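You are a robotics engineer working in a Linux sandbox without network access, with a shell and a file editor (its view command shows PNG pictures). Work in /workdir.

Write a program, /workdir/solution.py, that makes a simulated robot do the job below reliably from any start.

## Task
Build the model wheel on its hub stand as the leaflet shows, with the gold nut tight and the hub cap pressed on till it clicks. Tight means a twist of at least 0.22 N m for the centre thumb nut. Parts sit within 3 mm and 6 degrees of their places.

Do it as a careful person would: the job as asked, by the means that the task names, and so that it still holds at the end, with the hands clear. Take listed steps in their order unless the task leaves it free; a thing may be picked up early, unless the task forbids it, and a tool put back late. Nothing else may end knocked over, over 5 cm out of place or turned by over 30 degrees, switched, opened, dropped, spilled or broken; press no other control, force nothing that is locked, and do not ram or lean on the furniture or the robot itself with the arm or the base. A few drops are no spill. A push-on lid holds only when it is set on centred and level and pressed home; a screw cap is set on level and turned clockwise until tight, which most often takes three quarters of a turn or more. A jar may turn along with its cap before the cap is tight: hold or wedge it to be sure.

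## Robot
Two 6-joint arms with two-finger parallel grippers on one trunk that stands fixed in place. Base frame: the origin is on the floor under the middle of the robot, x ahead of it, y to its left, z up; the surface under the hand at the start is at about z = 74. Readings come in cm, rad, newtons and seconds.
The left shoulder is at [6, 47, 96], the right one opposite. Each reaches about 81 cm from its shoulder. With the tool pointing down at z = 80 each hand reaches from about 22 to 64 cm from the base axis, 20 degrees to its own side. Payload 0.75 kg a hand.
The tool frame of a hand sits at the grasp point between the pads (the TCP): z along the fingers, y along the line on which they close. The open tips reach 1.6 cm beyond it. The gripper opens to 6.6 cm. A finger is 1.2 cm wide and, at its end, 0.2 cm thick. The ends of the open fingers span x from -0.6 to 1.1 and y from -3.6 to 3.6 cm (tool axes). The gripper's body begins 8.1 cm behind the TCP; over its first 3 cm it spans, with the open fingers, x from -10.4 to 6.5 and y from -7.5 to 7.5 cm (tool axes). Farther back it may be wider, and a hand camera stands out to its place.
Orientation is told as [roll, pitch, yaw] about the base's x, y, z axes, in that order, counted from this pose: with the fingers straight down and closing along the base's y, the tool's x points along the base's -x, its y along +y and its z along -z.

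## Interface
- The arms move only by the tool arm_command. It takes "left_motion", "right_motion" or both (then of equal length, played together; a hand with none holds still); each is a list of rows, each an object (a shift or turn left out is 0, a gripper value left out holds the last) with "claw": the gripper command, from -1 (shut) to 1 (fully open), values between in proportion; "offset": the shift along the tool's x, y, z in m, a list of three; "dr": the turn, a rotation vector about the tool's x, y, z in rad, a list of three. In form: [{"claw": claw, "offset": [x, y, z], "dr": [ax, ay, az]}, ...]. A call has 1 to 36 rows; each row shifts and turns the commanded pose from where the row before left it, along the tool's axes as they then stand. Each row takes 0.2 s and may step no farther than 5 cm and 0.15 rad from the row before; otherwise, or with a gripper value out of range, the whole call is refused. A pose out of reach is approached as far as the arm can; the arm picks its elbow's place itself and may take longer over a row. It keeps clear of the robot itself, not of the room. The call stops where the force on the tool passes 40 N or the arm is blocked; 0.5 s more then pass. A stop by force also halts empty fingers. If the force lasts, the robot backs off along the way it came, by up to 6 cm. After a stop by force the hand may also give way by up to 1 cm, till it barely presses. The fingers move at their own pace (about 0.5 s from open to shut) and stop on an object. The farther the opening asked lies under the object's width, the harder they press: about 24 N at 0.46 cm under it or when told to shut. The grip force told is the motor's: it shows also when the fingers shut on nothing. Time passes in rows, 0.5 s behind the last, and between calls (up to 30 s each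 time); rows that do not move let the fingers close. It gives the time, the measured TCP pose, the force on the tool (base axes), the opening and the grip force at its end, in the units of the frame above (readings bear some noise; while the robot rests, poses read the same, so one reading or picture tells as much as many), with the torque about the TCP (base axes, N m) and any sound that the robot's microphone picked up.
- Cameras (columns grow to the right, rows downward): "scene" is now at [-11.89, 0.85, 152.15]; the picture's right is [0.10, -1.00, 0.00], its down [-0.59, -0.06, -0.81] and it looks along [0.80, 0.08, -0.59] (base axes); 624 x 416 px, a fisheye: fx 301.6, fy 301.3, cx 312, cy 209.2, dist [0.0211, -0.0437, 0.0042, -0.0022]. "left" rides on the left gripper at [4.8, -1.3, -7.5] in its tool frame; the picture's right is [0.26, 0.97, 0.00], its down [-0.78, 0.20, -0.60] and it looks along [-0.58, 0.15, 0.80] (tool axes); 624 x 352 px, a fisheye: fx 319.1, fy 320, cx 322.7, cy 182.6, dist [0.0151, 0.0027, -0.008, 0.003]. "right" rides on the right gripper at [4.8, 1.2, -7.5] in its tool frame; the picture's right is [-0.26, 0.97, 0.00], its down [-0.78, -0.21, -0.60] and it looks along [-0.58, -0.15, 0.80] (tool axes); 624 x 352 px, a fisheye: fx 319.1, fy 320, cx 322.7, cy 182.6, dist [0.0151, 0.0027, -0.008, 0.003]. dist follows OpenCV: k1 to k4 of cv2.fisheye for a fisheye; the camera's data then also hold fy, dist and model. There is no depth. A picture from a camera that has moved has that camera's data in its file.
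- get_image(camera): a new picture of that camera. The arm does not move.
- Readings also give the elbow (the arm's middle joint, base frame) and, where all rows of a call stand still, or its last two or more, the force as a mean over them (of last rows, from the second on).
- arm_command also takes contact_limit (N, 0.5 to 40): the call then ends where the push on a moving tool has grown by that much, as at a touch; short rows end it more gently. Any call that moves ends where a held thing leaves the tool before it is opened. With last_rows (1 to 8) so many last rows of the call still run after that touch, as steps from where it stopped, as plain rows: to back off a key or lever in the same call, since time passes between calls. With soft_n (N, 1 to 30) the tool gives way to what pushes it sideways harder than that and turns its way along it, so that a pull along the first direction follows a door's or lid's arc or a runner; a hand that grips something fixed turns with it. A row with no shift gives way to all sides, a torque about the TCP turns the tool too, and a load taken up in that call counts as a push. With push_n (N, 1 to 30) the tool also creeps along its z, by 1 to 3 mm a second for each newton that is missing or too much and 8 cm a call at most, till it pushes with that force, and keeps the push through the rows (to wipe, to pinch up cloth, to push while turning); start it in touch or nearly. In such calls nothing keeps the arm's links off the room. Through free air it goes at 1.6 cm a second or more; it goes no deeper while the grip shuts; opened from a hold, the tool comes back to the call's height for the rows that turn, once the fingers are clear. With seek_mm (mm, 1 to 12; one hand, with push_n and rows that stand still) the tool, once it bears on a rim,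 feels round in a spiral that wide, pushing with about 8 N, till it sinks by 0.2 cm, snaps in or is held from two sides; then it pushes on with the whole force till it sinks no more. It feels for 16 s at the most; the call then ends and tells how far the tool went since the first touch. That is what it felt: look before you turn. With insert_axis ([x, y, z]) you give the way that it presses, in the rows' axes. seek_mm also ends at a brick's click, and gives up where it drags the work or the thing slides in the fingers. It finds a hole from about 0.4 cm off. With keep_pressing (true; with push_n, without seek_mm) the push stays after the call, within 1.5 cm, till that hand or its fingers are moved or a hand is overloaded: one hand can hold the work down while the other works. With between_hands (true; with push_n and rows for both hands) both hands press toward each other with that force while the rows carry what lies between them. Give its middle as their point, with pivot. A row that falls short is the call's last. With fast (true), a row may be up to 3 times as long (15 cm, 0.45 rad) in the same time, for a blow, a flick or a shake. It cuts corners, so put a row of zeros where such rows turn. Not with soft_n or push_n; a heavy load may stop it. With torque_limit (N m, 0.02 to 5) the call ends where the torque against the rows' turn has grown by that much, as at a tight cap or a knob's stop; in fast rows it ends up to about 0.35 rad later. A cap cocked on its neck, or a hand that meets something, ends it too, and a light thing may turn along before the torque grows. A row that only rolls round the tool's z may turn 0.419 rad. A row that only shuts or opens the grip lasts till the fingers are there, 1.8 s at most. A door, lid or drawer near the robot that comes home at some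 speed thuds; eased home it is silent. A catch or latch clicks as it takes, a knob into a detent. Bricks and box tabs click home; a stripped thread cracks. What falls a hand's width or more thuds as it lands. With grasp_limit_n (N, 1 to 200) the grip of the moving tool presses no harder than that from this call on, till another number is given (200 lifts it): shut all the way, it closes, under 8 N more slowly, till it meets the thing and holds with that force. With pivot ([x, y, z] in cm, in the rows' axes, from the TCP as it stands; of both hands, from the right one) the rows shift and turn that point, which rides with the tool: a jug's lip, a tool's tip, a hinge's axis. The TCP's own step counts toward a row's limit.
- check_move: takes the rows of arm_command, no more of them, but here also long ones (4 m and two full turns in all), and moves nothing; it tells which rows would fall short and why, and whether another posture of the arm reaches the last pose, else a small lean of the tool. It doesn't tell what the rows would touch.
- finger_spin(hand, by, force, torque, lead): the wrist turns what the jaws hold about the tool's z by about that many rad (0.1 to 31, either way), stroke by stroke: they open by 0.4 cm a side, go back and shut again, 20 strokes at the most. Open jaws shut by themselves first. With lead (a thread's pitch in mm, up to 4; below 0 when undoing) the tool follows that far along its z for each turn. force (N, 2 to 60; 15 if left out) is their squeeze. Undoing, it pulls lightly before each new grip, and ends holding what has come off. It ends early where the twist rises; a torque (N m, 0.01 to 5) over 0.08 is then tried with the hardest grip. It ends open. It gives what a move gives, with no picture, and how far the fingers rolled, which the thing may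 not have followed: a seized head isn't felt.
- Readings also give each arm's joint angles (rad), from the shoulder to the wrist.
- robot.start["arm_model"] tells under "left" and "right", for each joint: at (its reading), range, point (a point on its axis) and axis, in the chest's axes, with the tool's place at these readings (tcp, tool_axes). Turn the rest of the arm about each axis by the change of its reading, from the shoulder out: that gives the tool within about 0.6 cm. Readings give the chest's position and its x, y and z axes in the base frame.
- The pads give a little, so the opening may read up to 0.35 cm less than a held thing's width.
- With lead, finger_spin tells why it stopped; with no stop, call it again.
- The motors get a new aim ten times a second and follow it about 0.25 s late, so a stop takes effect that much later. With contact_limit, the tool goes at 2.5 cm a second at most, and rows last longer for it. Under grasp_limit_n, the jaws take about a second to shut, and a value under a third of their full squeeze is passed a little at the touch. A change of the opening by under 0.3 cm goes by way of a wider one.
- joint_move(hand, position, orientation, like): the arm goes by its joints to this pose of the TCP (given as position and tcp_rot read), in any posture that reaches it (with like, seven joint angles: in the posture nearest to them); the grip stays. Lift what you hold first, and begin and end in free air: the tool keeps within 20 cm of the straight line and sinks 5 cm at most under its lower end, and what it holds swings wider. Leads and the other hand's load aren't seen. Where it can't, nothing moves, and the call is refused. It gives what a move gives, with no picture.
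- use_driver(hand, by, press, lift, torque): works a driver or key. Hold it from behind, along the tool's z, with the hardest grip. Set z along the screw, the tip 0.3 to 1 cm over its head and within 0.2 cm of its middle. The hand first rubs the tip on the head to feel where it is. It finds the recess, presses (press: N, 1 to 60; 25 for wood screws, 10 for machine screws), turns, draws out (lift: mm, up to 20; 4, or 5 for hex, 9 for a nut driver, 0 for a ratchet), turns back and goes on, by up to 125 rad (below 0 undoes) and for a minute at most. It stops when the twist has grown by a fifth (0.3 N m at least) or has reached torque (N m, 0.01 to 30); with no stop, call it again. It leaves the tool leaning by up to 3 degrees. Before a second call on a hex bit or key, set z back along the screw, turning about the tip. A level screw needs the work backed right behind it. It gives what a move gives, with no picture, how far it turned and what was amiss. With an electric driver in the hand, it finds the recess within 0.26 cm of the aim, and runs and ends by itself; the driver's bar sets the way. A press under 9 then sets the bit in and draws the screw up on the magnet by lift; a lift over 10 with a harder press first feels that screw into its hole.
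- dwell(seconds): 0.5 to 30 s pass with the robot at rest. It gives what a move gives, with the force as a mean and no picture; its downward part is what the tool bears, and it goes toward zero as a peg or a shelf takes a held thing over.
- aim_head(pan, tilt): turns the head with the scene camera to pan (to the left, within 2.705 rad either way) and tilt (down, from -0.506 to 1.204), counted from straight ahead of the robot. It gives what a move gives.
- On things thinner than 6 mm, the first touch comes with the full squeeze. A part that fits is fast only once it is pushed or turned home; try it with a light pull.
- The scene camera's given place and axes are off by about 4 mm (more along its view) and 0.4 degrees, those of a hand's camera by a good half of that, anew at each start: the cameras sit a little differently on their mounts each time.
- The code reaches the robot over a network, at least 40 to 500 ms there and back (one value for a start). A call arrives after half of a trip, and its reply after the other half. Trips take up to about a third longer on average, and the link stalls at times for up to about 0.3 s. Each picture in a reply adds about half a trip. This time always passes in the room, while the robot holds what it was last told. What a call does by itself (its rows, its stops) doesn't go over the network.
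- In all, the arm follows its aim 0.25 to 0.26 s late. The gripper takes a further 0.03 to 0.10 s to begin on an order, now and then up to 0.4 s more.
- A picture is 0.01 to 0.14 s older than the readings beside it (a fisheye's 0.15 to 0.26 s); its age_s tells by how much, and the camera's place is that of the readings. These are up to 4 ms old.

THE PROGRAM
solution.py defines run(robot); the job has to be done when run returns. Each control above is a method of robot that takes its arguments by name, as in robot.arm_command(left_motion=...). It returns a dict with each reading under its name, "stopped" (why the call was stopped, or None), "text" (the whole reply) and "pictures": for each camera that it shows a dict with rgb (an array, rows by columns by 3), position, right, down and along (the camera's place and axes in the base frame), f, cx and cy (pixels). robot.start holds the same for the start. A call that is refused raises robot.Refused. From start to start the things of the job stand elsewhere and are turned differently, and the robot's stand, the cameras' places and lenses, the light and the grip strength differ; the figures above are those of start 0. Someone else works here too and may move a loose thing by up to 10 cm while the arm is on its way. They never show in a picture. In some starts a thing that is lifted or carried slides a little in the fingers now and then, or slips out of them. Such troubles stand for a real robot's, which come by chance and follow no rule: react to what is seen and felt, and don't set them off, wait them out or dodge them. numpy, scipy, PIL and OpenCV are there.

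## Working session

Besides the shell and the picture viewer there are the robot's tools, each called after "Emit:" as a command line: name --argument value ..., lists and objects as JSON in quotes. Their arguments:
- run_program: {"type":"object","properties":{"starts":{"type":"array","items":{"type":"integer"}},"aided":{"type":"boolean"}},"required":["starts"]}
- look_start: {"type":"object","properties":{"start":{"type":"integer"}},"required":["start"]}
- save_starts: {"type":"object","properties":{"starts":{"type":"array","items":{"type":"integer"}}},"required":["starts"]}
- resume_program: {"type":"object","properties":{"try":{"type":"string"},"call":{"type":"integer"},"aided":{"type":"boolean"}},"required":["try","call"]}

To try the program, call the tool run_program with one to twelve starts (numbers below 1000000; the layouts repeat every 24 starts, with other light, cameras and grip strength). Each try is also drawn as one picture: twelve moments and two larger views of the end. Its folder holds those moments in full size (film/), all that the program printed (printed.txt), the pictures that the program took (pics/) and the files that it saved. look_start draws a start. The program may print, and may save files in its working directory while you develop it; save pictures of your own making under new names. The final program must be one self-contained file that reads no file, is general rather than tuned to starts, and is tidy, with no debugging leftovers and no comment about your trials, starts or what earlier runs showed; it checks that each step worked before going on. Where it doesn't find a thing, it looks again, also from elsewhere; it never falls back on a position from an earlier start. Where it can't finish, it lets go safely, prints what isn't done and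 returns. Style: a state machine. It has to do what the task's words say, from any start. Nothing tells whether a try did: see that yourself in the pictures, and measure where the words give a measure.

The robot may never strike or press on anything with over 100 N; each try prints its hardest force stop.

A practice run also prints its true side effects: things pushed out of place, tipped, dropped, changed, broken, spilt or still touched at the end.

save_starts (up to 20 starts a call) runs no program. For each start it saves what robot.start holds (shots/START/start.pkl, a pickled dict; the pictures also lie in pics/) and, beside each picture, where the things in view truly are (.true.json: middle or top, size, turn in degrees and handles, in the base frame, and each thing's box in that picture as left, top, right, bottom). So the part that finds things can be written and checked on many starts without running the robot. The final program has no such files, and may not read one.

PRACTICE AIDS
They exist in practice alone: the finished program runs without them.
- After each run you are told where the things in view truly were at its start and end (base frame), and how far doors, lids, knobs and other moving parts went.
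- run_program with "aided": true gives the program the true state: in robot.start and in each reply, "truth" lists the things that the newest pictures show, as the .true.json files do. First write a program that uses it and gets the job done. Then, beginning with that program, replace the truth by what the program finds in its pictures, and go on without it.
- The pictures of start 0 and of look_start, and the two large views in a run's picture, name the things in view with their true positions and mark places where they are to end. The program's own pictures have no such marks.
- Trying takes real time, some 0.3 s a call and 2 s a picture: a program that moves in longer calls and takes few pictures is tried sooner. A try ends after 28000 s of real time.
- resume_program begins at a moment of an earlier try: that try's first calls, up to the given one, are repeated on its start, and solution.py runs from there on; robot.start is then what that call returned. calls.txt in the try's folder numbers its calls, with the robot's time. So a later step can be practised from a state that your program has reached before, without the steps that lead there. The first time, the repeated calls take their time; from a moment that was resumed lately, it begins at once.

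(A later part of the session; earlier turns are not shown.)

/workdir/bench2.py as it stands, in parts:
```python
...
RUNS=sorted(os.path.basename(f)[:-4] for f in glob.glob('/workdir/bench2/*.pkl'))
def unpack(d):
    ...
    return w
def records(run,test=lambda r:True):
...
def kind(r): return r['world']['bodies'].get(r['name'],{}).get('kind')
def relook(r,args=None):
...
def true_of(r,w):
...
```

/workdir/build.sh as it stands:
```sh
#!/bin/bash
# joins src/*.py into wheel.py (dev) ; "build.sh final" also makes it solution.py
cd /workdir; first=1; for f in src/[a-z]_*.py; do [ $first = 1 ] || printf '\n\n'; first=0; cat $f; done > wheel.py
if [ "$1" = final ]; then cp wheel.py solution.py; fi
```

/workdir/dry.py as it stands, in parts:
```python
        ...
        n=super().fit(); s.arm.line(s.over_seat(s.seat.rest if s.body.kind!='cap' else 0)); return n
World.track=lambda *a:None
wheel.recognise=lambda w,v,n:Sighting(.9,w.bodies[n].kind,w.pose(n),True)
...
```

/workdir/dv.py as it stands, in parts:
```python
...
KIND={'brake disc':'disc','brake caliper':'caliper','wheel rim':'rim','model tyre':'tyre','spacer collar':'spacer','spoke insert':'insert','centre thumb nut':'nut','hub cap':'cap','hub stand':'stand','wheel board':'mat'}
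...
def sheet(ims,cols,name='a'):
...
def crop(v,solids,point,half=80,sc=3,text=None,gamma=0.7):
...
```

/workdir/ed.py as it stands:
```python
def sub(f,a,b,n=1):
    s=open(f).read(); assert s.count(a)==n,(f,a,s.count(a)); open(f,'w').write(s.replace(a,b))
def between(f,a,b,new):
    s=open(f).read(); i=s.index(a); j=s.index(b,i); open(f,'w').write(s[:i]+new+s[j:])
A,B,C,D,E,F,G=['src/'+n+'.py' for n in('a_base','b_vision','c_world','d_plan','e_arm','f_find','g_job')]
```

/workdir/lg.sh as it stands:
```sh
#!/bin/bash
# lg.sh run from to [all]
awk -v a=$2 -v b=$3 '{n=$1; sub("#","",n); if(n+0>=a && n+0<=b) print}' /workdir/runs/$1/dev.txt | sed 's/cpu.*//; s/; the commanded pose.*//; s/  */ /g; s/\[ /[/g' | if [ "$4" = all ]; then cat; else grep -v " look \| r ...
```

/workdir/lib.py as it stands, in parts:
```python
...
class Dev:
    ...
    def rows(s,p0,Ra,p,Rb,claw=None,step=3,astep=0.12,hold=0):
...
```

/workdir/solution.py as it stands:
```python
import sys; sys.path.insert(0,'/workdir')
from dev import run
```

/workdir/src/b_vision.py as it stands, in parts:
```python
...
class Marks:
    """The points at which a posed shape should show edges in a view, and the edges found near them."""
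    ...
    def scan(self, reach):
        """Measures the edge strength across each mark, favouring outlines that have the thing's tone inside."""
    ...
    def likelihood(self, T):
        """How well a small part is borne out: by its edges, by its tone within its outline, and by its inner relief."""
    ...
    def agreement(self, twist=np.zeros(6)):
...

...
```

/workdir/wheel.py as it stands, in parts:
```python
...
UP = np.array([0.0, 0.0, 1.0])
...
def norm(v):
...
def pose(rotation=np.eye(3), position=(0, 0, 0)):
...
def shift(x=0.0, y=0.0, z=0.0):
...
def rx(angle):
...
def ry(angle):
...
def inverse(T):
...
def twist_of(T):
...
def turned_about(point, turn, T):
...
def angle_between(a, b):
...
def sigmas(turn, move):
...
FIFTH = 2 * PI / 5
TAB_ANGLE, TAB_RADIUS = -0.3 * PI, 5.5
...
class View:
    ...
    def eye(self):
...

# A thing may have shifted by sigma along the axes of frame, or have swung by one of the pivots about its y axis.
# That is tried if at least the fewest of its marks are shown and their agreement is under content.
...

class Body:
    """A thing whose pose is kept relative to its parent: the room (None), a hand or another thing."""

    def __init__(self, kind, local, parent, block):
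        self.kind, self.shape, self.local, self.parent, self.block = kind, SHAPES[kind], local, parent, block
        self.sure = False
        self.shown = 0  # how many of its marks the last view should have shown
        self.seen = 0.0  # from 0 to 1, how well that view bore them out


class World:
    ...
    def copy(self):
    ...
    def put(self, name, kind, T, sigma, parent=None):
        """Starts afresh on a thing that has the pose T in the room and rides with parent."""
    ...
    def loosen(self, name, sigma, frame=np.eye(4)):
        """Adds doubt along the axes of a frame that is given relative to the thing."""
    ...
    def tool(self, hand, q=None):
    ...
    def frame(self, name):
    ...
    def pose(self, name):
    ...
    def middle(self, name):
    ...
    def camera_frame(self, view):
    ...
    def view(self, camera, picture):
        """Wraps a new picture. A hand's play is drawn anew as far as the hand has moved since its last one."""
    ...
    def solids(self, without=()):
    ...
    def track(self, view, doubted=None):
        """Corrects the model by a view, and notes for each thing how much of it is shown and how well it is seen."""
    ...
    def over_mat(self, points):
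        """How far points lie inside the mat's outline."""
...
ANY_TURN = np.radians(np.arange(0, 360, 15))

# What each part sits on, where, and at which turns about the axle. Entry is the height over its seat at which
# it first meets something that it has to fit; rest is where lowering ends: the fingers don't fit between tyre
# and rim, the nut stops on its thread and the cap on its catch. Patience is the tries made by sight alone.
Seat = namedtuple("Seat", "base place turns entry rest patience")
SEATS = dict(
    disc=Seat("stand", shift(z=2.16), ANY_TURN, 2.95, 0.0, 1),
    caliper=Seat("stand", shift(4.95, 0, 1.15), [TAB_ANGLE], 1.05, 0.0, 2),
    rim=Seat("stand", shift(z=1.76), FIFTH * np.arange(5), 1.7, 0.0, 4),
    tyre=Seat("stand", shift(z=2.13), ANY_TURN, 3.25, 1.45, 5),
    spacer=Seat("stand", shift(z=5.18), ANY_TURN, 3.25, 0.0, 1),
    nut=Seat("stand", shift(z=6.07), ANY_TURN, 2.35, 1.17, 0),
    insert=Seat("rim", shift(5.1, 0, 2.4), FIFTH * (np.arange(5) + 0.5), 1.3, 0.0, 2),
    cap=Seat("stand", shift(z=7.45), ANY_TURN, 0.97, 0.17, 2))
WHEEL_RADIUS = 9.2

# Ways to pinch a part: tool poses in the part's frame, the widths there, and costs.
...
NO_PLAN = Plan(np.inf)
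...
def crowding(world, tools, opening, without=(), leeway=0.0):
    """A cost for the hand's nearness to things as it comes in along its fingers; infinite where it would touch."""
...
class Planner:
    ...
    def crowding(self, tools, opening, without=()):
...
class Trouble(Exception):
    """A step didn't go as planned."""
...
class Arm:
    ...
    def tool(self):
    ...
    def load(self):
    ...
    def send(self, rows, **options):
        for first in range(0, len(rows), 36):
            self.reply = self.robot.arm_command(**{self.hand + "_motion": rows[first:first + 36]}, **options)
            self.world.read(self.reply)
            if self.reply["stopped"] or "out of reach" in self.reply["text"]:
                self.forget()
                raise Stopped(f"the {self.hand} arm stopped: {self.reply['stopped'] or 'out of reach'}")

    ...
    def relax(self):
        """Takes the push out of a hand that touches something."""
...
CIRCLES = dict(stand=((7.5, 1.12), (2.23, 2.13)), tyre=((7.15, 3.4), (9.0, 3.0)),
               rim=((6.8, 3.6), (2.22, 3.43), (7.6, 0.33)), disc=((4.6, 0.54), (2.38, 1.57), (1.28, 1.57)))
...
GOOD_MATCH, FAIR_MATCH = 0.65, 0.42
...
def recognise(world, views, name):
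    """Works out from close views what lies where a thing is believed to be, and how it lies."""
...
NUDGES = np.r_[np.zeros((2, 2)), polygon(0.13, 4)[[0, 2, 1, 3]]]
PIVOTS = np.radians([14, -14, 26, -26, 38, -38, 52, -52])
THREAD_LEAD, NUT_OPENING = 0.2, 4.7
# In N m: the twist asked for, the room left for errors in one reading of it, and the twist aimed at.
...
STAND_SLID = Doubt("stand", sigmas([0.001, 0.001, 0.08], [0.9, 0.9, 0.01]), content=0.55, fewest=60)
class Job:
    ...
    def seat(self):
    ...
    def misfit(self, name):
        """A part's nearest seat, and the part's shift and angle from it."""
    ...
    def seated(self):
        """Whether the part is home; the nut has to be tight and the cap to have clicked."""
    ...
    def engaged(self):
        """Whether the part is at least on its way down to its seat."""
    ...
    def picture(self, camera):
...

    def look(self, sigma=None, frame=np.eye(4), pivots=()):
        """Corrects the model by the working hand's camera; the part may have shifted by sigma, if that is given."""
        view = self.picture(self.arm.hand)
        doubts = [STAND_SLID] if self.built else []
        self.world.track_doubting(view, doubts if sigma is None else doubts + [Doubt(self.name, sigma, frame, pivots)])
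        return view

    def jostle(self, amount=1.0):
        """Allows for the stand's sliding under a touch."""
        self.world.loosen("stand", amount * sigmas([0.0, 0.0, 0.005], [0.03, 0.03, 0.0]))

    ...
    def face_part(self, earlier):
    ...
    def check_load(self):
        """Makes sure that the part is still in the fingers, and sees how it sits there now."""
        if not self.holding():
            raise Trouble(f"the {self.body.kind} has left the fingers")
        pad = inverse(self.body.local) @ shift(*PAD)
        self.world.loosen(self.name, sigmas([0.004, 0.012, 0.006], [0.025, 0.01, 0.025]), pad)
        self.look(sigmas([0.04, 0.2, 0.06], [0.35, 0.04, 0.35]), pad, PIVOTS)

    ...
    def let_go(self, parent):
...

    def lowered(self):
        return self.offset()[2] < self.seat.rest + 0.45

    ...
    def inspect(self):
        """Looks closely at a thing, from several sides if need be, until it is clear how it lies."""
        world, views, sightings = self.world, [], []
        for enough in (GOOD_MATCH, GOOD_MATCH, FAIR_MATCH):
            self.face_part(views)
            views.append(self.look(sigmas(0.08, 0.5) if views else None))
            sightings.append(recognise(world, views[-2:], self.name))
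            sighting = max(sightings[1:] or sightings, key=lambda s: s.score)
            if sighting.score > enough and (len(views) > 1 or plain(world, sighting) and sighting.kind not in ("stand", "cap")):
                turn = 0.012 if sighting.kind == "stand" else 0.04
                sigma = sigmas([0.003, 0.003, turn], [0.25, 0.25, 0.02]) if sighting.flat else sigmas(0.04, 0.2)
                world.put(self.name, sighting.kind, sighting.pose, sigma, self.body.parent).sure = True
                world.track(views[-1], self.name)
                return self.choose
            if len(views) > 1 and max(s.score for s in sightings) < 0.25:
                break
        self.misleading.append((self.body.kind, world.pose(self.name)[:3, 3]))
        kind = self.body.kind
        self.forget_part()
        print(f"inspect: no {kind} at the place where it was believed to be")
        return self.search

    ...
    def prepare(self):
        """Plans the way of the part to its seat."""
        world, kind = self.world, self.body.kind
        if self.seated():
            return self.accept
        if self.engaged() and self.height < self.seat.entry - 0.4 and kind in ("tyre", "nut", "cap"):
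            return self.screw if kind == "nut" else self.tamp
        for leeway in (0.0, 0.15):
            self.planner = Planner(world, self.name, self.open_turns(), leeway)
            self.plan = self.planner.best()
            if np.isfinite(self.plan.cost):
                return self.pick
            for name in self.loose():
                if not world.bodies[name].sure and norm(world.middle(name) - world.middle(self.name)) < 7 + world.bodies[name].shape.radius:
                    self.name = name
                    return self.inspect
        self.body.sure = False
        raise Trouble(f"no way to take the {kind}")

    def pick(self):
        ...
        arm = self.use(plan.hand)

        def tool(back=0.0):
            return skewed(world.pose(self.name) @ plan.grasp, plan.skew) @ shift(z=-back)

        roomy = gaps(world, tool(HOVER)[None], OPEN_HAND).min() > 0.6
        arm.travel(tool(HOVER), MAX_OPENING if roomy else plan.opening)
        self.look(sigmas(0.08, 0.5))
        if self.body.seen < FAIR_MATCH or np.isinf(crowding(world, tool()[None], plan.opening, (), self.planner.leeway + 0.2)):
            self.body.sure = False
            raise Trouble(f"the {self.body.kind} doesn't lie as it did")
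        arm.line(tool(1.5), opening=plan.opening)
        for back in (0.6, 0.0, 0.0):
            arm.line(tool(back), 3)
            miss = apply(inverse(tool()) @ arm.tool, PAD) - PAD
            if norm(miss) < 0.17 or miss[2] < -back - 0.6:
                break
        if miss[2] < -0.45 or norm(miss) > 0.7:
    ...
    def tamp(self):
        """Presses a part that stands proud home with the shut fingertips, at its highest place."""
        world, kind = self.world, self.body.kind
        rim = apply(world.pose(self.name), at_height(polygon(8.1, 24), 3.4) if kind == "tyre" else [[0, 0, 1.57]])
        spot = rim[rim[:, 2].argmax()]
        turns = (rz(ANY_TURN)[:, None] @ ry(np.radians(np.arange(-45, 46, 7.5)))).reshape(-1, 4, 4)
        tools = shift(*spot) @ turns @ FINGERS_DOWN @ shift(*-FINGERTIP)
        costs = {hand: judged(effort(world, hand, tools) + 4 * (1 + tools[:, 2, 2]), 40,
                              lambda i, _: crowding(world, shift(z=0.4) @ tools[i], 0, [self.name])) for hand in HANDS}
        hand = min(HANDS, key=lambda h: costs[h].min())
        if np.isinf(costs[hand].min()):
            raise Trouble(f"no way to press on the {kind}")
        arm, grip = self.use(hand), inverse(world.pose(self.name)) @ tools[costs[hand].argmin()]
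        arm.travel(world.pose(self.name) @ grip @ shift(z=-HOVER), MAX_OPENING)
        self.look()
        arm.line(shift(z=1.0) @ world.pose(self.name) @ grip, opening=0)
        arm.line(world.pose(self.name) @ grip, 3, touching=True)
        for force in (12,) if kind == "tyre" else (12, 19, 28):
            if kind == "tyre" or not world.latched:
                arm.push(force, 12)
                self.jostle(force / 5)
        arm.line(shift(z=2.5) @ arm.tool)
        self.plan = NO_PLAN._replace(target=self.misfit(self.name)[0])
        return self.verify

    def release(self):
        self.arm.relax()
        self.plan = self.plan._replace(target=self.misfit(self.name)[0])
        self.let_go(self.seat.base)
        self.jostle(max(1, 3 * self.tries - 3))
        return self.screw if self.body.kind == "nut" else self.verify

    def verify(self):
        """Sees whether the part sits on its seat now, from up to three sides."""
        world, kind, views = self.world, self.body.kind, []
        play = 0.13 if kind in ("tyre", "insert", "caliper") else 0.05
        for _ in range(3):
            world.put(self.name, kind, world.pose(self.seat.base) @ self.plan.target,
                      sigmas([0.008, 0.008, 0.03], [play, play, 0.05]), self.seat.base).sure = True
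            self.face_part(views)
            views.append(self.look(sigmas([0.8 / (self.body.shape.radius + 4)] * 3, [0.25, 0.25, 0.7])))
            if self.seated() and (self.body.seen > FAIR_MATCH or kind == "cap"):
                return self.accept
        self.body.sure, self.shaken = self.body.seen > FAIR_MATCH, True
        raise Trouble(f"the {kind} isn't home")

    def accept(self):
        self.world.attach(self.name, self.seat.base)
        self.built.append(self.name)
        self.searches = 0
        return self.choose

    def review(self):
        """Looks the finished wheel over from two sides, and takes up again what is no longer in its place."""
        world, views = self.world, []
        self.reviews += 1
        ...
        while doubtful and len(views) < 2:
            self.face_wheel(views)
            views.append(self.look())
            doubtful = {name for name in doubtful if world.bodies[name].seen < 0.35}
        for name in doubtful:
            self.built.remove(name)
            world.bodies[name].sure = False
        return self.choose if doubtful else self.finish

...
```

```bash
cd /workdir; python - <<'E'
from ed import *
between(C,"    def track_doubting(","    def over_mat(",'''    def merit(self, view, name):
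        """The agreement of a thing just tracked; for a small part, its tone and relief count as well."""
        body, T = self.bodies[name], self.pose(name)
        marks = Marks(view, body.shape, T, self.solids(["mat", name])) if body.shown and body.kind not in CIRCLES else ()
        return (body.seen + marks.scan(3).likelihood(T)) / 2 if len(marks) else self.agreement(name)[0]

    def track_doubting(self, view, doubts):
        """Tracks as usual, unless the view fits clearly better with a thing shifted as one of the doubts allows."""
        before = self.copy()
        self.track(view, doubts[-1].name if doubts and doubts[-1].name != "stand" else None)
        for doubt in doubts:
            start, merit, count = before, self.merit(view, doubt.name), self.agreement(doubt.name)[1]
            for share, pivot in [(0.35, 0.0), (1.0, 0.0)] + [(0.5, pivot) for pivot in doubt.pivots]:
                if merit < doubt.content - 0.1 * bool(pivot) and count >= doubt.fewest:
                    prior = start.copy()
                    body = prior.bodies[doubt.name]
                    body.local = body.local @ doubt.frame @ ry(pivot) @ inverse(doubt.frame)
                    prior.loosen(doubt.name, share * doubt.sigma, doubt.frame)
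                    rival = prior.copy()
                    rival.track(view, doubt.name)
                    rivalry = rival.merit(view, doubt.name)
                    swing = angle_between(rival.bodies[doubt.name].local[:3, 2], start.bodies[doubt.name].local[:3, 2])
                    if rivalry > merit + 0.1 + 0.2 * swing:
                        before, merit = prior, rivalry
                        self.errors, self.covariance, self.bodies = rival.errors, rival.covariance, rival.bodies
            view.pose = self.camera_frame(view)[0]

''')
E
./build.sh; cat > s5.py <<'E'
from bench2 import *
from multiprocessing import Pool
def one(run):
    out=[]
    for r in records(run,lambda r:r['state']=='verify' and kind(r)=='insert'):
        w0=unpack(r['world']); v=w0.view(r['hand'],r['picture']); n=r['name']; rows=[]; sg=r['args'][0]; L0=w0.bodies[n].local
        hyp=[('seat',np.eye(4),0*sg),('free',np.eye(4),0.35*sg),('free',np.eye(4),sg)]
        sm=sigmas(0.06,[0.15,0.15,0.1])
        for a in (0.26,0.5): hyp+=[('in',shift(1.4)@ry(a)@shift(-1.4),sm),('out',shift(-1.45)@ry(-a)@shift(1.45),sm)]
        hyp+=[('l',shift(y=-3)@rx(0.16)@shift(y=3),sm),('r',shift(y=3)@rx(-0.16)@shift(y=-3),sm),('top',shift(z=0.9),sigmas(0.06,[0.4,0.4,0.1]))]
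        for nm,D,s in hyp:
            w=w0.copy(); b=w.bodies[n]; b.local=b.local@D; w.loosen(n,s); w.track(v,n); b=w.bodies[n]
            d=twist_of(inverse(L0)@b.local); rows.append((nm,w.merit(v,n),b.seen,np.degrees(norm(d[:2])),d[5]))
        t=true_of(r,w0); out.append(dict(run=run,i=r['i'],name=n,true=t and t['tilt'],rows=rows))
    return out
if __name__=='__main__':
  with Pool(2) as p: R=sum(p.map(one,RUNS,1),[])
  pickle.dump(R,open('s5.pkl','wb')); print(len(R))
  m=np.array([r['rows'][0][1] for r in R if r['true']<3]); print(np.percentile(m,[0,2,5,10,25,50,75]))
  for r in R:
    b=max(r['rows'][1:],key=lambda x:x[1])
    if r['true']>3 or r['rows'][0][1]<0.55 or b[1]>r['rows'][0][1]+0.12: print(r['run'][4:],r['i'],'true',r['true'],'seat %.2f/%.2f'%r['rows'][0][1:3],'| %s %.2f/%.2f tilt %.0f z %.2f'%b)
E
time python s5.py
```

```text
156
[0.09 0.48 0.54 0.59 0.71 0.84 0.91]
start48 415 true 0 seat 0.47/0.44 | free 0.52/0.51 tilt 4 z -0.31
start48 417 true 0 seat 0.77/0.64 | free 0.90/0.76 tilt 1 z 0.34
start48 479 true 0 seat 0.48/0.49 | free 0.44/0.48 tilt 1 z -0.15
start48 481 true 0 seat 0.69/0.63 | free 0.83/0.75 tilt 1 z 0.49
start48 513 true 0 seat 0.09/0.17 | r 0.18/0.26 tilt 9 z 0.48
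start49 328 true 0 seat 0.81/0.73 | out 0.97/0.79 tilt 1 z 0.29
start49 378 true 0 seat 0.77/0.67 | l 1.02/0.87 tilt 2 z 0.38
start49 416 true 0 seat 0.71/0.73 | free 0.93/0.85 tilt 2 z 1.09
start52 412 true 0 seat 0.54/0.56 | free 0.63/0.61 tilt 4 z -0.36
start52 414 true 0 seat 0.75/0.65 | out 0.88/0.77 tilt 2 z 0.42
start52 439 true 0 seat 0.78/0.71 | l 1.00/0.86 tilt 2 z 0.34
start52 533 true 0 seat 0.68/0.59 | free 0.81/0.72 tilt 3 z 0.53
start52 535 true 0 seat 0.64/0.61 | free 0.78/0.63 tilt 1 z -0.53
start52 537 true 0 seat 0.75/0.61 | free 0.89/0.79 tilt 3 z 0.53
start52 548 true 0 seat 0.71/0.63 | r 0.84/0.72 tilt 4 z 0.52
start54 751 true 0 seat 0.59/0.55 | r 0.90/0.78 tilt 3 z 0.33
start55 453 true 0 seat 0.67/0.59 | r 0.92/0.92 tilt 9 z 0.44
start55 550 true 0 seat 0.90/0.74 | r 1.07/0.77 tilt 1 z 0.38
start56 519 true 0 seat 0.88/0.77 | l 1.03/0.82 tilt 1 z 0.34
start56 545 true 0 seat 0.53/0.48 | l 0.62/0.61 tilt 3 z 0.39
start57 440 true 0 seat 0.72/0.73 | top 0.89/0.84 tilt 1 z 0.91
start58 404 true 15 seat 0.07/0.20 | l 0.51/0.53 tilt 12 z 0.46
start58 406 true 15 seat 0.47/0.42 | l 0.91/0.81 tilt 15 z 0.45
start58 408 true 15 seat 0.65/0.64 | l 0.94/0.86 tilt 10 z 0.42
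start58 457 true 0 seat 0.83/0.79 | out 0.97/0.85 tilt 1 z 0.25
start59 570 true 0 seat 0.50/0.53 | free 0.62/0.62 tilt 6 z 0.94
start59 628 true 0 seat 0.58/0.53 | top 0.80/0.75 tilt 3 z 0.86
start60 375 true 0 seat 0.91/0.84 | out 1.05/0.89 tilt 3 z 0.30
start60 415 true 30 seat 0.35/0.44 | in 0.82/0.69 tilt 26 z 0.82
start60 417 true 30 seat 0.40/0.43 | in 0.79/0.69 tilt 30 z 0.80
start60 442 true 0 seat 0.70/0.66 | top 0.83/0.78 tilt 4 z 0.83
start61 379 true 0 seat 0.88/0.74 | l 1.05/0.86 tilt 2 z 0.35
start61 410 true 0 seat 0.44/0.47 | free 0.43/0.48 tilt 1 z -0.09
start62 403 true 0 seat 0.81/0.76 | out 0.95/0.78 tilt 3 z 0.34
start62 505 true 0 seat 0.63/0.55 | out 0.88/0.74 tilt 7 z 0.53
start62 507 true 0 seat 0.55/0.52 | free 0.75/0.55 tilt 2 z -0.58
start63 366 true 0 seat 0.90/0.74 | out 1.03/0.87 tilt 1 z 0.33
start64 532 true 0 seat 0.59/0.48 | out 0.84/0.71 tilt 6 z 0.50
start64 534 true 0 seat 0.67/0.55 | l 0.82/0.70 tilt 1 z 0.43
start65 369 true 0 seat 0.50/0.45 | free 0.64/0.55 tilt 4 z 0.28
start67 351 true 0 seat 0.78/0.69 | l 0.99/0.86 tilt 4 z 0.35
start67 449 true 0 seat 0.86/0.78 | r 0.98/0.84 tilt 1 z 0.48
start68 439 true 0 seat 0.71/0.66 | l 0.98/0.83 tilt 2 z 0.35
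start68 474 true 0 seat 0.66/0.60 | free 0.85/0.74 tilt 4 z 0.11
start69 486 true 0 seat 1.00/0.84 | out 1.15/0.90 tilt 0 z 0.28
start69 615 true 0 seat 0.92/0.74 | free 1.08/0.80 tilt 1 z 0.26
start71 444 true 0 seat 0.61/0.51 | out 0.83/0.71 tilt 7 z 0.51
start71 446 true 0 seat 0.55/0.51 | free 0.66/0.52 tilt 2 z -0.56
start71 448 true 0 seat 0.60/0.50 | out 0.80/0.67 tilt 4 z 0.36
start78 392 true 0 seat 0.85/0.67 | r 0.98/0.81 tilt 2 z 0.33
start78 417 true 0 seat 0.95/0.83 | r 1.09/0.85 tilt 1 z 0.36
start78 486 true 0 seat 0.84/0.70 | l 1.01/0.79 tilt 2 z 0.32
real	2m11.651s
user	4m11.704s
sys	0m1.322s
```

```bash
cd /workdir; python - <<'E'
from ed import *
between(C,"# A thing may have shifted by sigma","class Body:",'''# A thing may have shifted by sigma along the axes of frame, or have made one of the jumps in that frame. That is
# tried if at least the fewest of its marks are shown and its merit is under content, and has to gain the margin.
Doubt = namedtuple("Doubt", "name sigma frame jumps margin content fewest", defaults=(np.eye(4), (), 0.1, 0.8, 0))


''')
sub(C,'''            for share, pivot in [(0.35, 0.0), (1.0, 0.0)] + [(0.5, pivot) for pivot in doubt.pivots]:
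                if merit < doubt.content - 0.1 * bool(pivot) and count >= doubt.fewest:
''','''            trials = [(share, np.eye(4), doubt.content) for share in (0.35, 1.0)]
            for share, jump, content in trials + [(0.5, jump, doubt.content - 0.1) for jump in doubt.jumps]:
                if merit < content and count >= doubt.fewest:
''')
sub(C,"doubt.frame @ ry(pivot) @ inverse(doubt.frame)","doubt.frame @ jump @ inverse(doubt.frame)")
sub(C,"rivalry > merit + 0.1 + 0.2 * swing","rivalry > merit + doubt.margin + 0.2 * swing")
sub(G,"PIVOTS = np.radians([14, -14, 26, -26, 38, -38, 52, -52])\n",'''# How a part can swing in the fingers, and how an insert can perch with one edge on the rim instead of in it.
SWINGS = ry(np.radians([14, -14, 26, -26, 38, -38, 52, -52]))
PERCHES = [turned_about(edge, turn, np.eye(4)) for edge, turn in (
    ((1.4, 0, 0), ry(0.26)), ((1.4, 0, 0), ry(0.5)), ((-1.45, 0, 0), ry(-0.26)), ((-1.45, 0, 0), ry(-0.5)),
    ((0, -3, 0), rx(0.16)), ((0, 3, 0), rx(-0.16)))]
''')
between(G,"    def look(self, sigma=None","    def jostle(",'''    def look(self, *doubt):
        """Corrects the model by the working hand's camera; the part may have shifted as the doubt says, if given."""
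        view = self.picture(self.arm.hand)
        self.world.track_doubting(view, ([STAND_SLID] if self.built else []) + ([Doubt(self.name, *doubt)] if doubt else []))
        return view

''')
sub(G,"pad, PIVOTS)","pad, SWINGS)")
sub(G,"views.append(self.look(sigmas(0.08, 0.5) if views else None))","views.append(self.look(sigmas(0.08, 0.5)) if views else self.look())")
sub(G,"""        if self.body.seen < FAIR_MATCH or np.isinf(crowding(world, tool()[None], plan.opening, (), self.planner.leeway + 0.2)):
""","""        if (self.body.seen < FAIR_MATCH / min(1 + self.failures[self.name], 2.5)
                or np.isinf(crowding(world, tool()[None], plan.opening, (), self.planner.leeway + 0.2))):
""")
between(G,"    def release(self):","    def accept(self):",'''    def release(self):
        """Lets go of the part on its seat; a cap that has clicked is not eased first, which would pull at it."""
        kind = self.body.kind
        if kind != "cap":
            self.arm.relax()
        self.plan = self.plan._replace(target=self.misfit(self.name)[0])
        self.let_go(self.seat.base)
        self.jostle(max(1, 3 * self.tries - 3))
        if kind == "nut":
            self.put_on_seat(self.height, sigmas([0.01, 0.01, 0.05], [0.04, 0.04, 0.1]))
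        return self.screw if kind == "nut" else self.verify

    def verify(self):
        """Sees whether the part sits on its seat now, adding up the evidence from up to three sides."""
        kind, views, evidence = self.body.kind, [], 0.0
        play = 0.13 if kind in ("tyre", "insert", "caliper") else 0.05
        doubt = [sigmas([0.8 / (self.body.shape.radius + 4)] * 3, [0.25, 0.25, 0.7])]
        if kind == "insert":
            doubt = [sigmas(0.12, [0.3, 0.3, 0.2]), np.eye(4), PERCHES, 0.22]
        for _ in range(3):
            self.put_on_seat(0.0, sigmas([0.008, 0.008, 0.03], [play, play, 0.05]))
            self.face_part(views)
            views.append(self.look(*doubt))
            evidence += self.world.merit(views[-1], self.name) - self.seat.fair if self.seated() else -0.25
            if evidence > 0.1 and self.seated():
                return self.accept
        self.body.sure, self.shaken = self.body.seen > FAIR_MATCH and not (kind == "insert" and self.seated()), True
        raise Trouble(f"the {kind} isn't home")

''')
sub(G,"""    def lowered(self):""","""    def put_on_seat(self, height, sigma):
        base = self.seat.base
        self.world.put(self.name, self.body.kind, self.world.pose(base) @ shift(z=height) @ self.plan.target, sigma, base).sure = True

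    def lowered(self):""")
E
grep -n "fair" src/*.py | head; cat > s6.py <<'E'
from bench2 import *
from multiprocessing import Pool
def one(run):
    out=[]
    for r in records(run,lambda r:r['state'] in('verify','review')):
        k=kind(r)
        if r['state']=='review':
            w,v=relook(r,())
            for n in r['built']:
                b=w.bodies[n]
                if b.kind in('insert','cap','tyre'):
                    r['name']=n; t=true_of(r,w); out.append((run,r['i'],'review '+b.kind,t and t['tilt'],w.merit(v,n),b.seen,0,0))
            continue
        w,v=relook(r,[sigmas(0.12,[0.3,0.3,0.2]),np.eye(4),PERCHES,0.22] if k=='insert' else r['args'][:1]); n=r['name']
        L0=r['world']['bodies'][n]['local']; d=twist_of(inverse(L0)@w.bodies[n].local); t=true_of(r,w)
        out.append((run,r['i'],k,t and t['tilt'],w.merit(v,n),w.bodies[n].seen,np.degrees(norm(d[:2])),d[5]))
    return out
with Pool(2) as p: R=sum(p.map(one,RUNS,1),[])
for k in sorted({r[2] for r in R}):
    X=[r for r in R if r[2]==k]; print(k,len(X),np.percentile([r[4] for r in X if not r[3] or r[3]<3],[0,2,5,10,25,50,75]))
    for r in X:
        if r[3] and r[3]>3 or r[6]>5 or abs(r[7])>0.27 or r[4]<0.45: print('   %s %d %s true %s merit %.2f seen %.2f tilt %.0f z %.2f'%r)
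E
./build.sh; time python s6.py
```

```text
src/g_job.py:578:            evidence += self.world.merit(views[-1], self.name) - self.seat.fair if self.seated() else -0.25
caliper 25 [0.76 0.76 0.77 0.8  0.83 0.84 0.87]
   014_start49 58 caliper true 0 merit 0.84 seen 0.79 tilt 4 z 0.37
   015_start71 64 caliper true 0 merit 0.92 seen 0.88 tilt 4 z 0.36
cap 25 [0.6  0.61 0.63 0.66 0.71 0.75 0.79]
disc 24 [0.77 0.78 0.79 0.82 0.84 0.87 0.9 ]
insert 156 [0.09 0.48 0.54 0.61 0.71 0.84 0.91]
   014_start48 513 insert true 0 merit 0.09 seen 0.17 tilt 0 z 0.00
   014_start54 751 insert true 0 merit 0.87 seen 0.83 tilt 7 z 0.07
   014_start58 404 insert true 15 merit 0.38 seen 0.42 tilt 4 z 0.05
   014_start58 406 insert true 15 merit 0.76 seen 0.72 tilt 16 z 0.11
   014_start58 408 insert true 15 merit 0.94 seen 0.86 tilt 11 z 0.06
   015_start60 415 insert true 30 merit 0.72 seen 0.64 tilt 24 z 0.45
   015_start60 417 insert true 30 merit 0.75 seen 0.70 tilt 20 z 0.49
   015_start61 410 insert true 0 merit 0.44 seen 0.47 tilt 0 z -0.02
   015_start62 505 insert true 0 merit 0.87 seen 0.74 tilt 4 z 0.42
   015_start64 532 insert true 0 merit 0.84 seen 0.71 tilt 6 z 0.50
review cap 23 [0.59 0.6  0.61 0.63 0.69 0.72 0.76]
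review insert 115 [0.52 0.6  0.66 0.71 0.81 0.88 0.94]
   015_start60 561 review insert true 28 merit 0.32 seen 0.27 tilt 0 z 0.00
   015_start60 563 review insert true 28 merit 0.51 seen 0.43 tilt 0 z 0.00
review tyre 23 [0.54 0.55 0.56 0.56 0.59 0.62 0.65]
rim 24 [0.7  0.71 0.72 0.74 0.77 0.78 0.8 ]
spacer 23 [0.47 0.5  0.52 0.54 0.57 0.63 0.67]
tyre 24 [0.52 0.55 0.57 0.58 0.63 0.65 0.67]
real	1m16.334s
user	2m26.836s
sys	0m1.631s
```

```bash
cd /workdir; python - <<'E'
from ed import *
between(D,"# What each part sits on","WHEEL_RADIUS",'''# What each part sits on, where, and at which turns about the axle. Entry is the height over its seat at which
# it first meets something that it has to fit; rest is where lowering ends: the fingers don't fit between tyre
# and rim, the nut stops on its thread and the cap on its catch. Patience is the tries made by sight alone.
# A view speaks for the part's being home as far as its merit is over fair.
Seat = namedtuple("Seat", "base place turns entry rest patience fair", defaults=[0.32])
SEATS = dict(
    disc=Seat("stand", shift(z=2.16), ANY_TURN, 2.95, 0.0, 1),
    caliper=Seat("stand", shift(4.95, 0, 1.15), [TAB_ANGLE], 1.05, 0.0, 2),
    rim=Seat("stand", shift(z=1.76), FIFTH * np.arange(5), 1.7, 0.0, 4),
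    tyre=Seat("stand", shift(z=2.13), ANY_TURN, 3.25, 1.45, 5),
    spacer=Seat("stand", shift(z=5.18), ANY_TURN, 3.25, 0.0, 1),
    nut=Seat("stand", shift(z=6.07), ANY_TURN, 2.35, 1.17, 0),
    insert=Seat("rim", shift(5.1, 0, 2.4), FIFTH * (np.arange(5) + 0.5), 1.3, 0.0, 2, fair=0.47),
    cap=Seat("stand", shift(z=7.45), ANY_TURN, 0.97, 0.17, 2, fair=0.2))
''')
sub(G,"doubtful = {name for name in doubtful if world.bodies[name].seen < 0.35}","doubtful = {name for name in doubtful if world.merit(views[-1], name) < SEATS[world.bodies[name].kind].fair + 0.1}")
sub(E,'''            if self.reply["stopped"] or "out of reach" in self.reply["text"]:''','''            if self.reply["stopped"] or "offset" in rows[0] and "out of reach" in self.reply["text"]:''')
E
./build.sh; cat > s7.py <<'E'
from bench2 import *
for run,ids in (('015_start60',(561,563)),('015_start60',(415,417)),('014_start58',(406,408)),('015_start62',(507,509)),('015_start71',(444,446))):
    R=list(records(run,lambda r:r['i'] in ids)); V=[]
    for r in R: w,v=relook(r,()); V.append(v)
    names=[n for n in r['built'] if n.startswith('insert')] if r['state']=='review' else [r['name']]
    for n in names:
        r['name']=n; w2=w.copy(); w2.bodies[n].sure=False; t=time.time(); s=recognise(w2,V,n); d=twist_of(inverse(w.pose(n))@s.pose)
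        print(run,ids,n,'true',true_of(r,w)['tilt'],s.kind,'%.2f'%s.score,s.flat,'tilt %.0f'%np.degrees(angle_between(s.pose[:3,2],UP)),'dyaw %.0f'%np.degrees(d[2]),d[3:],'%.0fs'%(time.time()-t))
E
python s7.py; ./lg.sh 015_start68 0 45 all;  ./lg.sh 015_start68 125 160 all
```

```text
015_start60 (561, 563) insert 7 true 0 insert 1.12 False tilt 1 dyaw -0 [ 0.08 -0.16  0.23] 2s
015_start60 (561, 563) insert 10 true 28 insert 0.99 False tilt 26 dyaw -1 [-0.24 -0.06  0.45] 2s
015_start60 (561, 563) insert 9 true 0 insert 0.99 False tilt 4 dyaw -0 [-0.03  0.24  0.39] 2s
015_start60 (561, 563) insert 11 true 0 insert 1.14 True tilt 0 dyaw 0 [-0.18  0.04  0.15] 0s
015_start60 (561, 563) insert 12 true 0 insert 0.94 True tilt 0 dyaw -0 [-0.41 -0.42  0.82] 0s
015_start60 (415, 417) insert 10 true 30 insert 0.61 False tilt 10 dyaw 4 [0.16 0.01 0.86] 2s
014_start58 (406, 408) insert 8 true 15 insert 0.65 True tilt 0 dyaw 3 [-0.06 -0.21  0.89] 0s
015_start62 (507, 509) insert 12 true 0 insert 0.86 True tilt 0 dyaw -1 [ 0.11  0.1  -0.02] 0s
015_start71 (444, 446) insert 11 true 0 insert 0.80 False tilt 6 dyaw 0 [0.04 0.06 0.18] 1s
4 7 search None 
6 13 look stand [46.93 -4.06 79.38] seen 0.78 shown 354 tilt 0/0 err [0.43 0.44 -0.02] dyaw 143
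6 13 rec stand 0.84 flat
8 16 look stand [46.97 -4.12 79.38] seen 0.81 shown 353 tilt 0/0 err [0.47 0.38 -0.02] dyaw 144
8 16 rec stand 0.84 flat
8 16 inspect stand stand [47.01 -4.18 79.39] seen 0.82 shown 375 tilt 0/0 err [0.51 0.32 -0.01] dyaw -0 
11 24 look disc [59.52 12.23 76. ] seen 0.87 shown 261 tilt 0/0 err [0.22 0.33 -0. ]
11 24 rec disc 0.87 flat
11 24 inspect disc disc [59.5 12.22 75.99] seen 0.86 shown 259 tilt 0/0 err [0.2 0.32 -0.01] 
11 24 prepare disc left cost 0.6 final 1 open 6.6 skew [0. 0.] tilt 30 pitch 30 
13 29 look disc [59.52 12.24 75.99] seen 0.02 shown 217 tilt 0/0 err [5.32 -0.46 -0.01]
13 29 !! pick: the disc doesn't lie as it did
13 29 pick disc w 6.60 
13 29 recover disc 
15 31 look disc [59.39 12.32 75.99] seen 0.03 shown 251 tilt 0/0 err [5.19 -0.38 -0.01]
15 31 rec disc 0.03 flat
17 35 look disc [59.36 12.34 75.99] seen 0.05 shown 257 tilt 0/0 err [5.16 -0.36 -0.01]
17 35 rec disc 0.04 flat
17 35 !! inspect: no disc at the place where it was believed to be
17 35 inspect disc 
20 41 new disc [58.49 -28.78 75.98] seen 0.00 shown 0 tilt 0/0 err [4.29 -41.48 -0.02]
20 41 search disc 
22 45 look disc [58.62 -28.78 75.99] seen 0.07 shown 161 tilt 0/0 err [4.42 -41.48 -0.01]
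22 45 rec disc 0.07 flat
24 48 look disc [58.71 -28.73 75.99] seen 0.08 shown 143 tilt 0/0 err [4.51 -41.43 -0.01]
24 48 rec disc 0.10 flat
24 48 !! inspect: no disc at the place where it was believed to be
24 48 inspect disc 
26 51 look 
26 51 search disc 
28 54 look 
28 54 new cap [53.13 -44.66 75.99] seen 0.00 shown 0 tilt 0/0 err [19.03 -48.96 -0.01]
28 54 search disc 
30 57 look 
30 57 new cap [30.4 -16.98 74.78] seen 0.00 shown 0 tilt 0/0 err [-3.7 -21.28 -1.22]
30 57 search disc 
32 61 look 
32 61 new disc [54.37 13.07 75.99] seen 0.00 shown 0 tilt 0/0 err [0.17 0.37 -0.01]
32 61 search disc 
35 69 look disc [54.3 13.18 76.08] seen 0.88 shown 252 tilt 0/0 err [0.1 0.48 0.08]
35 69 rec disc 0.88 flat
35 69 inspect disc disc [54.32 13.17 76. ] seen 0.89 shown 255 tilt 0/0 err [0.12 0.47 -0. ] 
35 69 prepare disc left cost 0.6 final 1 open 6.6 skew [0. 0.] tilt 30 pitch 30 
37 73 look disc [54.31 13.18 76. ] seen 0.80 shown 217 tilt 0/0 err [0.11 0.48 -0. ]
41 80 pick disc w 4.67 
43 83 look disc [46.73 -3.98 85.14] seen 0.67 shown 188 tilt 1/1 err [0.23 0.42 0.04] off [-0.09 -0.03 6.97] 1 w 4.67 wheel 0.86/18
43 83 carry disc 
45 86 look disc [46.72 -4.19 81.95] seen 0.70 shown 173 tilt 0/0 err [0.22 0.41 0.05] off [0.07 -0.04 3.78] 0 w 4.67 wheel 0.68/78
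126 222 look spacer [61.43 -2.53 75.66] seen 0.70 shown 124 tilt 0/0 err [0.23 0.47 0.06]
126 222 rec spacer 0.77 flat
126 222 inspect spacer 13 spacer [61.44 -2.53 75.64] seen 0.68 shown 120 tilt 0/0 err [0.24 0.47 0.04] 
126 222 make_way spacer 13 right cost 4.3 final 0 open 5.4 skew [0. 0.] tilt 45 pitch 45 
128 227 look spacer [61.42 -2.54 75.64] seen 0.63 shown 148 tilt 0/0 err [0.22 0.46 0.04]
132 234 pick spacer 13 w 3.47 
134 241 look spacer [35.67 -10.6 77.43] seen 0.66 shown 127 tilt 0/0 err [0.17 0.3 0.13]
134 241 carry spacer 13 
139 249 set_down spacer 13 
141 252 look cap [30.36 -16.45 74.73] seen 0.00 shown 70 tilt 12/0 err [-3.74 -20.75 -1.27]
141 252 rec insert 0.00 tilt 0
143 255 look cap [30.35 -16.45 74.73] seen 0.00 shown 69 tilt 12/0 err [-3.75 -20.75 -1.27]
143 255 rec insert 0.00 tilt 0
143 255 !! inspect: no cap at the place where it was believed to be
143 255 inspect cap 16 
146 262 search cap 16 
148 265 look rim [55.24 -24.74 77.05] seen 0.81 shown 738 tilt 0/0 err [0.24 0.26 0.05] dyaw 0
148 265 rec rim 0.81 flat
148 265 inspect rim rim [55.23 -24.74 77.03] seen 0.81 shown 735 tilt 0/0 err [0.23 0.26 0.03] dyaw 0 
148 265 prepare rim right cost 0.0 final 1 open 2.5 skew [0. 0.] tilt 7 pitch 8 
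150 268 look rim [55.22 -24.75 77.04] seen 0.65 shown 356 tilt 0/0 err [0.22 0.25 0.04] dyaw 0
154 275 pick rim w 0.71 
156 278 look rim [46.46 -4.36 85.88] seen 0.50 shown 192 tilt 1/0 err [0.06 0.24 -0.02] dyaw -0 off [0.13 -0.16 7.09] 1 w 0.71 wheel 0.71/145
156 278 carry rim 
158 281 look rim [46.6 -4.42 80.83] seen 0.52 shown 191 tilt 1/0 err [0.1 0.18 -0.07] dyaw 0 off [0.19 -0.02 2.04] 1 w 0.71 wheel 0.53/75
```

```bash
cd /workdir; python - <<'E'
from ed import *
between(G,"    def put_on_seat(","    def lowered(self):",'''    def put_on_seat(self, height, sigma):
        T = self.world.pose(self.seat.base) @ shift(z=height) @ self.misfit(self.name)[0]
        self.world.put(self.name, self.body.kind, T, sigma, self.seat.base).sure = True

''')
sub(G,"""        self.plan = self.plan._replace(target=self.misfit(self.name)[0])
        self.let_go(self.seat.base)""","""        self.let_go(self.seat.base)""")
sub(G,"""        self.plan = NO_PLAN._replace(target=self.misfit(self.name)[0])
""","")
between(G,"    def verify(self):","    def accept(self):",'''    def verify(self):
        """Sees whether the part sits on its seat now, adding up the evidence from up to three sides."""
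        kind, views, findings, evidence = self.body.kind, [], [], 0.0
        play = 0.13 if kind in ("tyre", "insert", "caliper") else 0.05
        doubt = [sigmas([0.8 / (self.body.shape.radius + 4)] * 3, [0.25, 0.25, 0.7])]
        if kind == "insert":
            doubt = [sigmas(0.12, [0.3, 0.3, 0.2]), np.eye(4), PERCHES, 0.22]
        for _ in range(3):
            self.put_on_seat(0.0, sigmas([0.008, 0.008, 0.03], [play, play, 0.05]))
            self.face_part(views)
            views.append(self.look(*doubt))
            merit = self.world.merit(views[-1], self.name)
            findings.append((merit, self.body.local))
            evidence += merit - self.seat.fair if self.seated() else -0.25
            if evidence > 0.1 and self.seated():
                return self.accept
        merit, self.body.local = max(findings, key=lambda finding: finding[0])
        self.body.sure, self.shaken = merit > FAIR_MATCH, True
        raise Trouble(f"the {kind} isn't home")

''')
sub(G,"""        if self.seated():
            return self.accept
        if self.engaged() and self.height < self.seat.entry""","""        if self.seated():
            return self.accept if self.failures[self.name] else self.verify
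        if self.engaged() and self.height < self.seat.entry""")
sub(G,"""            self.built.remove(name)
            world.bodies[name].sure = False
""","""            self.built.remove(name)
            self.failures[name] = 0
""")
E
./build.sh; timeout 500 python dry.py 0 9 2>&1 | tail -12; ./lg.sh 015_start67 40 100; ./lg.sh 015_start69 0 140 | head -70
```

```text
0 capped
   t 873 cpu 27 set-downs 0 ["25 56 !! verify: the disc isn't home", "47 105 !! verify: the caliper isn't home", "74 170 !! verify: the rim isn't home", "96 219 !! verify: the tyre isn't home"]
9 capped
   t 924 cpu 32 set-downs 1 ["27 66 !! verify: the disc isn't home", "61 142 !! verify: the caliper isn't home", "90 209 !! verify: the rim isn't home", "113 261 !! verify: the tyre isn't home"]
46 91 pick caliper 5 w 2.77 
47 93 !! carry: the right arm stopped: stopped in row 8 (right hand): the held thing left the tool
 #47 stopped in row 8 (right hand): the held thing left the tool
47 93 carry caliper 5 
48 94 recover caliper 5 
51 100 new caliper [37.12 1.34 76.36] seen 0.00 shown 0 tilt 0/56 err [-0.28 0.04 0.36] dyaw -89
51 100 search caliper 5 
55 109 inspect caliper 14 caliper [36.97 1.2 76.05] seen 0.86 shown 119 tilt 56/56 err [-0.43 -0.1 0.05] dyaw -0 
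55 109 prepare caliper 14 right cost 2.9 final 1 open 4.8 skew [0.35 0. ] tilt 41 pitch 15 
61 123 pick caliper 14 w 2.69 
63 128 carry caliper 14 
71 138 fit caliper 14 
74 142 release caliper 14 
76 144 verify caliper 14 
76 144 accept caliper 14 caliper [42.19 -7.47 77.54] seen 0.78 shown 108 tilt 0/0 err [-0.41 -0.17 -0.06] dyaw -1 | stand [46.19 -4.64 79.41] seen 0.82 shown 299 tilt 0/0
80 153 inspect nut 6 nut [64.41 -6.94 75.64] seen 0.85 shown 107 tilt 34/34 err [-0.29 -0.14 0.14] dyaw 2 
80 153 make_way nut 6 right cost 6.1 final 0 open 5.2 skew [0. 0.] tilt 41 pitch 68 
86 169 pick nut 6 w 3.28 
88 175 carry nut 6 
93 183 set_down nut 6 
97 190 inspect cap 9 cap [40.21 6.33 75.99] seen 0.94 shown 57 tilt 0/0 err [-0.29 -0.07 -0.01] 
97 190 make_way cap 9 
99 195 inspect rim rim [58.68 -26.34 77.02] seen 0.76 shown 723 tilt 0/0 err [-0.32 -0.14 0.02] dyaw -0 
99 195 prepare rim right cost 0.0 final 1 open 2.5 skew [0. 0.] tilt 0 pitch 0 
4 8 search None 
8 20 inspect stand stand [51.2 0.97 79.38] seen 0.77 shown 354 tilt 0/0 err [-0.3 0.47 -0.02] dyaw 0 
12 27 inspect disc disc [66. 17.09 75.99] seen 0.92 shown 241 tilt 0/0 err [-0.4 0.49 -0.01] 
12 27 prepare disc left cost 0.6 final 1 open 6.6 skew [0. 0.] tilt 30 pitch 30 
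19 42 pick disc w 4.69 
21 46 carry disc 
30 60 fit disc 
41 78 fit disc 
44 83 release disc 
46 86 verify disc 
46 86 accept disc disc [51.18 0.74 78.17] seen 0.91 shown 205 tilt 0/0 err [-0.32 0.34 -0.03] | stand [51.26 0.73 79.39] seen 0.71 shown 294 tilt 0/0 err [-0.34 0.33 -0.0
50 93 inspect caliper 5 caliper [38.99 8.53 76.36] seen 0.87 shown 110 tilt 0/0 err [-0.41 0.33 -0.04] dyaw -1 
50 93 prepare caliper 5 left cost 2.1 final 0 open 4.6 skew [0. 0.] tilt 0 pitch 0 
57 108 pick caliper 5 w 2.75 
59 112 carry caliper 5 
64 121 set_down caliper 5 
66 123 inspect caliper 5 caliper [40.29 8.47 76.36] seen 0.82 shown 98 tilt 0/0 err [-0.41 0.37 -0.04] dyaw 1 
66 123 prepare caliper 5 right cost 0.1 final 1 open 4.6 skew [0. 0.] tilt 22 pitch 23 
73 140 pick caliper 5 w 2.75 
75 143 !! carry: the caliper sits badly in the fingers
75 143 carry caliper 5 
76 145 recover caliper 5 
78 148 carry caliper 5 
83 156 set_down caliper 5 
87 162 inspect caliper 5 caliper [41. -6.1 76.36] seen 0.66 shown 115 tilt 54/56 err [-0.1 0.3 0.36] dyaw 1 
87 162 prepare caliper 5 right cost 3.2 final 0 open 4.6 skew [0. 0.] tilt 9 pitch 45 
94 176 pick caliper 5 w 2.74 
96 180 carry caliper 5 
101 189 set_down caliper 5 
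105 196 inspect caliper 5 caliper [40.59 -6.48 76.36] seen 0.87 shown 107 tilt 0/0 err [-0.11 0.62 -0.04] dyaw 0 
105 196 prepare caliper 5 right cost 0.1 final 1 open 4.6 skew [0. 0.] tilt 15 pitch 15 
111 208 pick caliper 5 w 2.75 
113 213 carry caliper 5 
121 224 fit caliper 5 
124 229 release caliper 5 
126 232 verify caliper 5 
126 232 accept caliper 5 caliper [47.49 -1.82 77.54] seen 0.80 shown 105 tilt 0/0 err [-0.21 0.68 -0.06] dyaw 1 | stand [51.4 1.12 79.42] seen 0.82 shown 296 tilt 0/0 err
128 234 inspect nut 6 nut [35.57 -0.68 74.64] seen 0.95 shown 121 tilt 0/0 err [-0.23 0.62 0.04] dyaw 1 
128 234 make_way nut 6 
130 239 inspect insert 7 insert [40.99 -14.6 76.22] seen 0.80 shown 146 tilt 0/0 err [-0.11 0.6 0.02] dyaw 1 
130 239 make_way insert 7 
133 247 inspect spacer 13 spacer [52.63 20.03 75.63] seen 0.75 shown 127 tilt 0/0 err [-0.37 0.73 0.03] 
133 247 make_way spacer 13 
136 256 inspect rim rim [57.51 -18.56 77.04] seen 0.81 shown 738 tilt 0/0 err [-0.09 0.74 0.04] dyaw 1 
136 256 prepare rim right cost 0.1 final 1 open 2.5 skew [0. 0.] tilt 22 pitch 23 
```

```bash
cd /workdir; sed -i 's/^World.track=lambda \*a:None/World.track=lambda *a:None; World.merit=lambda *a:.9/' dry.py; timeout 300 python dry.py 0 2>&1 | tail -3; python - <<'E'
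from bench2 import *
S={}
for run in RUNS[:6]:
    for t in load(run)[0][2]['truth']:
        if t['name'] in KIND and not t.get('tilt'): S.setdefault(t['name'],set()).add(tuple(t['size']))
print(S)
ims=[]
for run in RUNS[::2]:
    for r in list(records(run,lambda r:r['state']=='carry' and kind(r)=='caliper'))[:1]:
        w,v=relook(r,r['args'][:2]); n=r['name']; P=w.middle(n); half=int(v.focal[0]*2.1/norm(P-v.eye))
        ims.append(cv2.resize(crop(v,[(w.bodies[n].shape,w.pose(n))],P,half,4,'%s %.2f'%(run[-2:],w.bodies[n].seen)),(400,400),interpolation=cv2.INTER_AREA))
sheet(ims,4)
E
```

```text
0 The wheel is built; the nut was tightened with 0.45 N m and the cap clicked.
   t 711 cpu 21 set-downs 0 []
{'brake disc': {(9.2, 9.2, 1.6)}, 'brake caliper': {(2.5, 2.8, 2.4)}, 'wheel rim': {(15.2, 15.2, 3.6)}, 'model tyre': {(18.4, 18.4, 3.4)}, 'spoke insert': {(2.8, 6.9, 2.1)}, 'centre thumb nut': {(3.5, 3.5, 1.3)}, 'hub cap': {(2.5, 2.5, 1.6)}, 'hub stand': {(15.0, 15.0, 8.4)}, 'wheel board': {(82.0, 31.0, 1.2)}, 'spacer collar': {(3.6, 3.6, 0.9)}}
```

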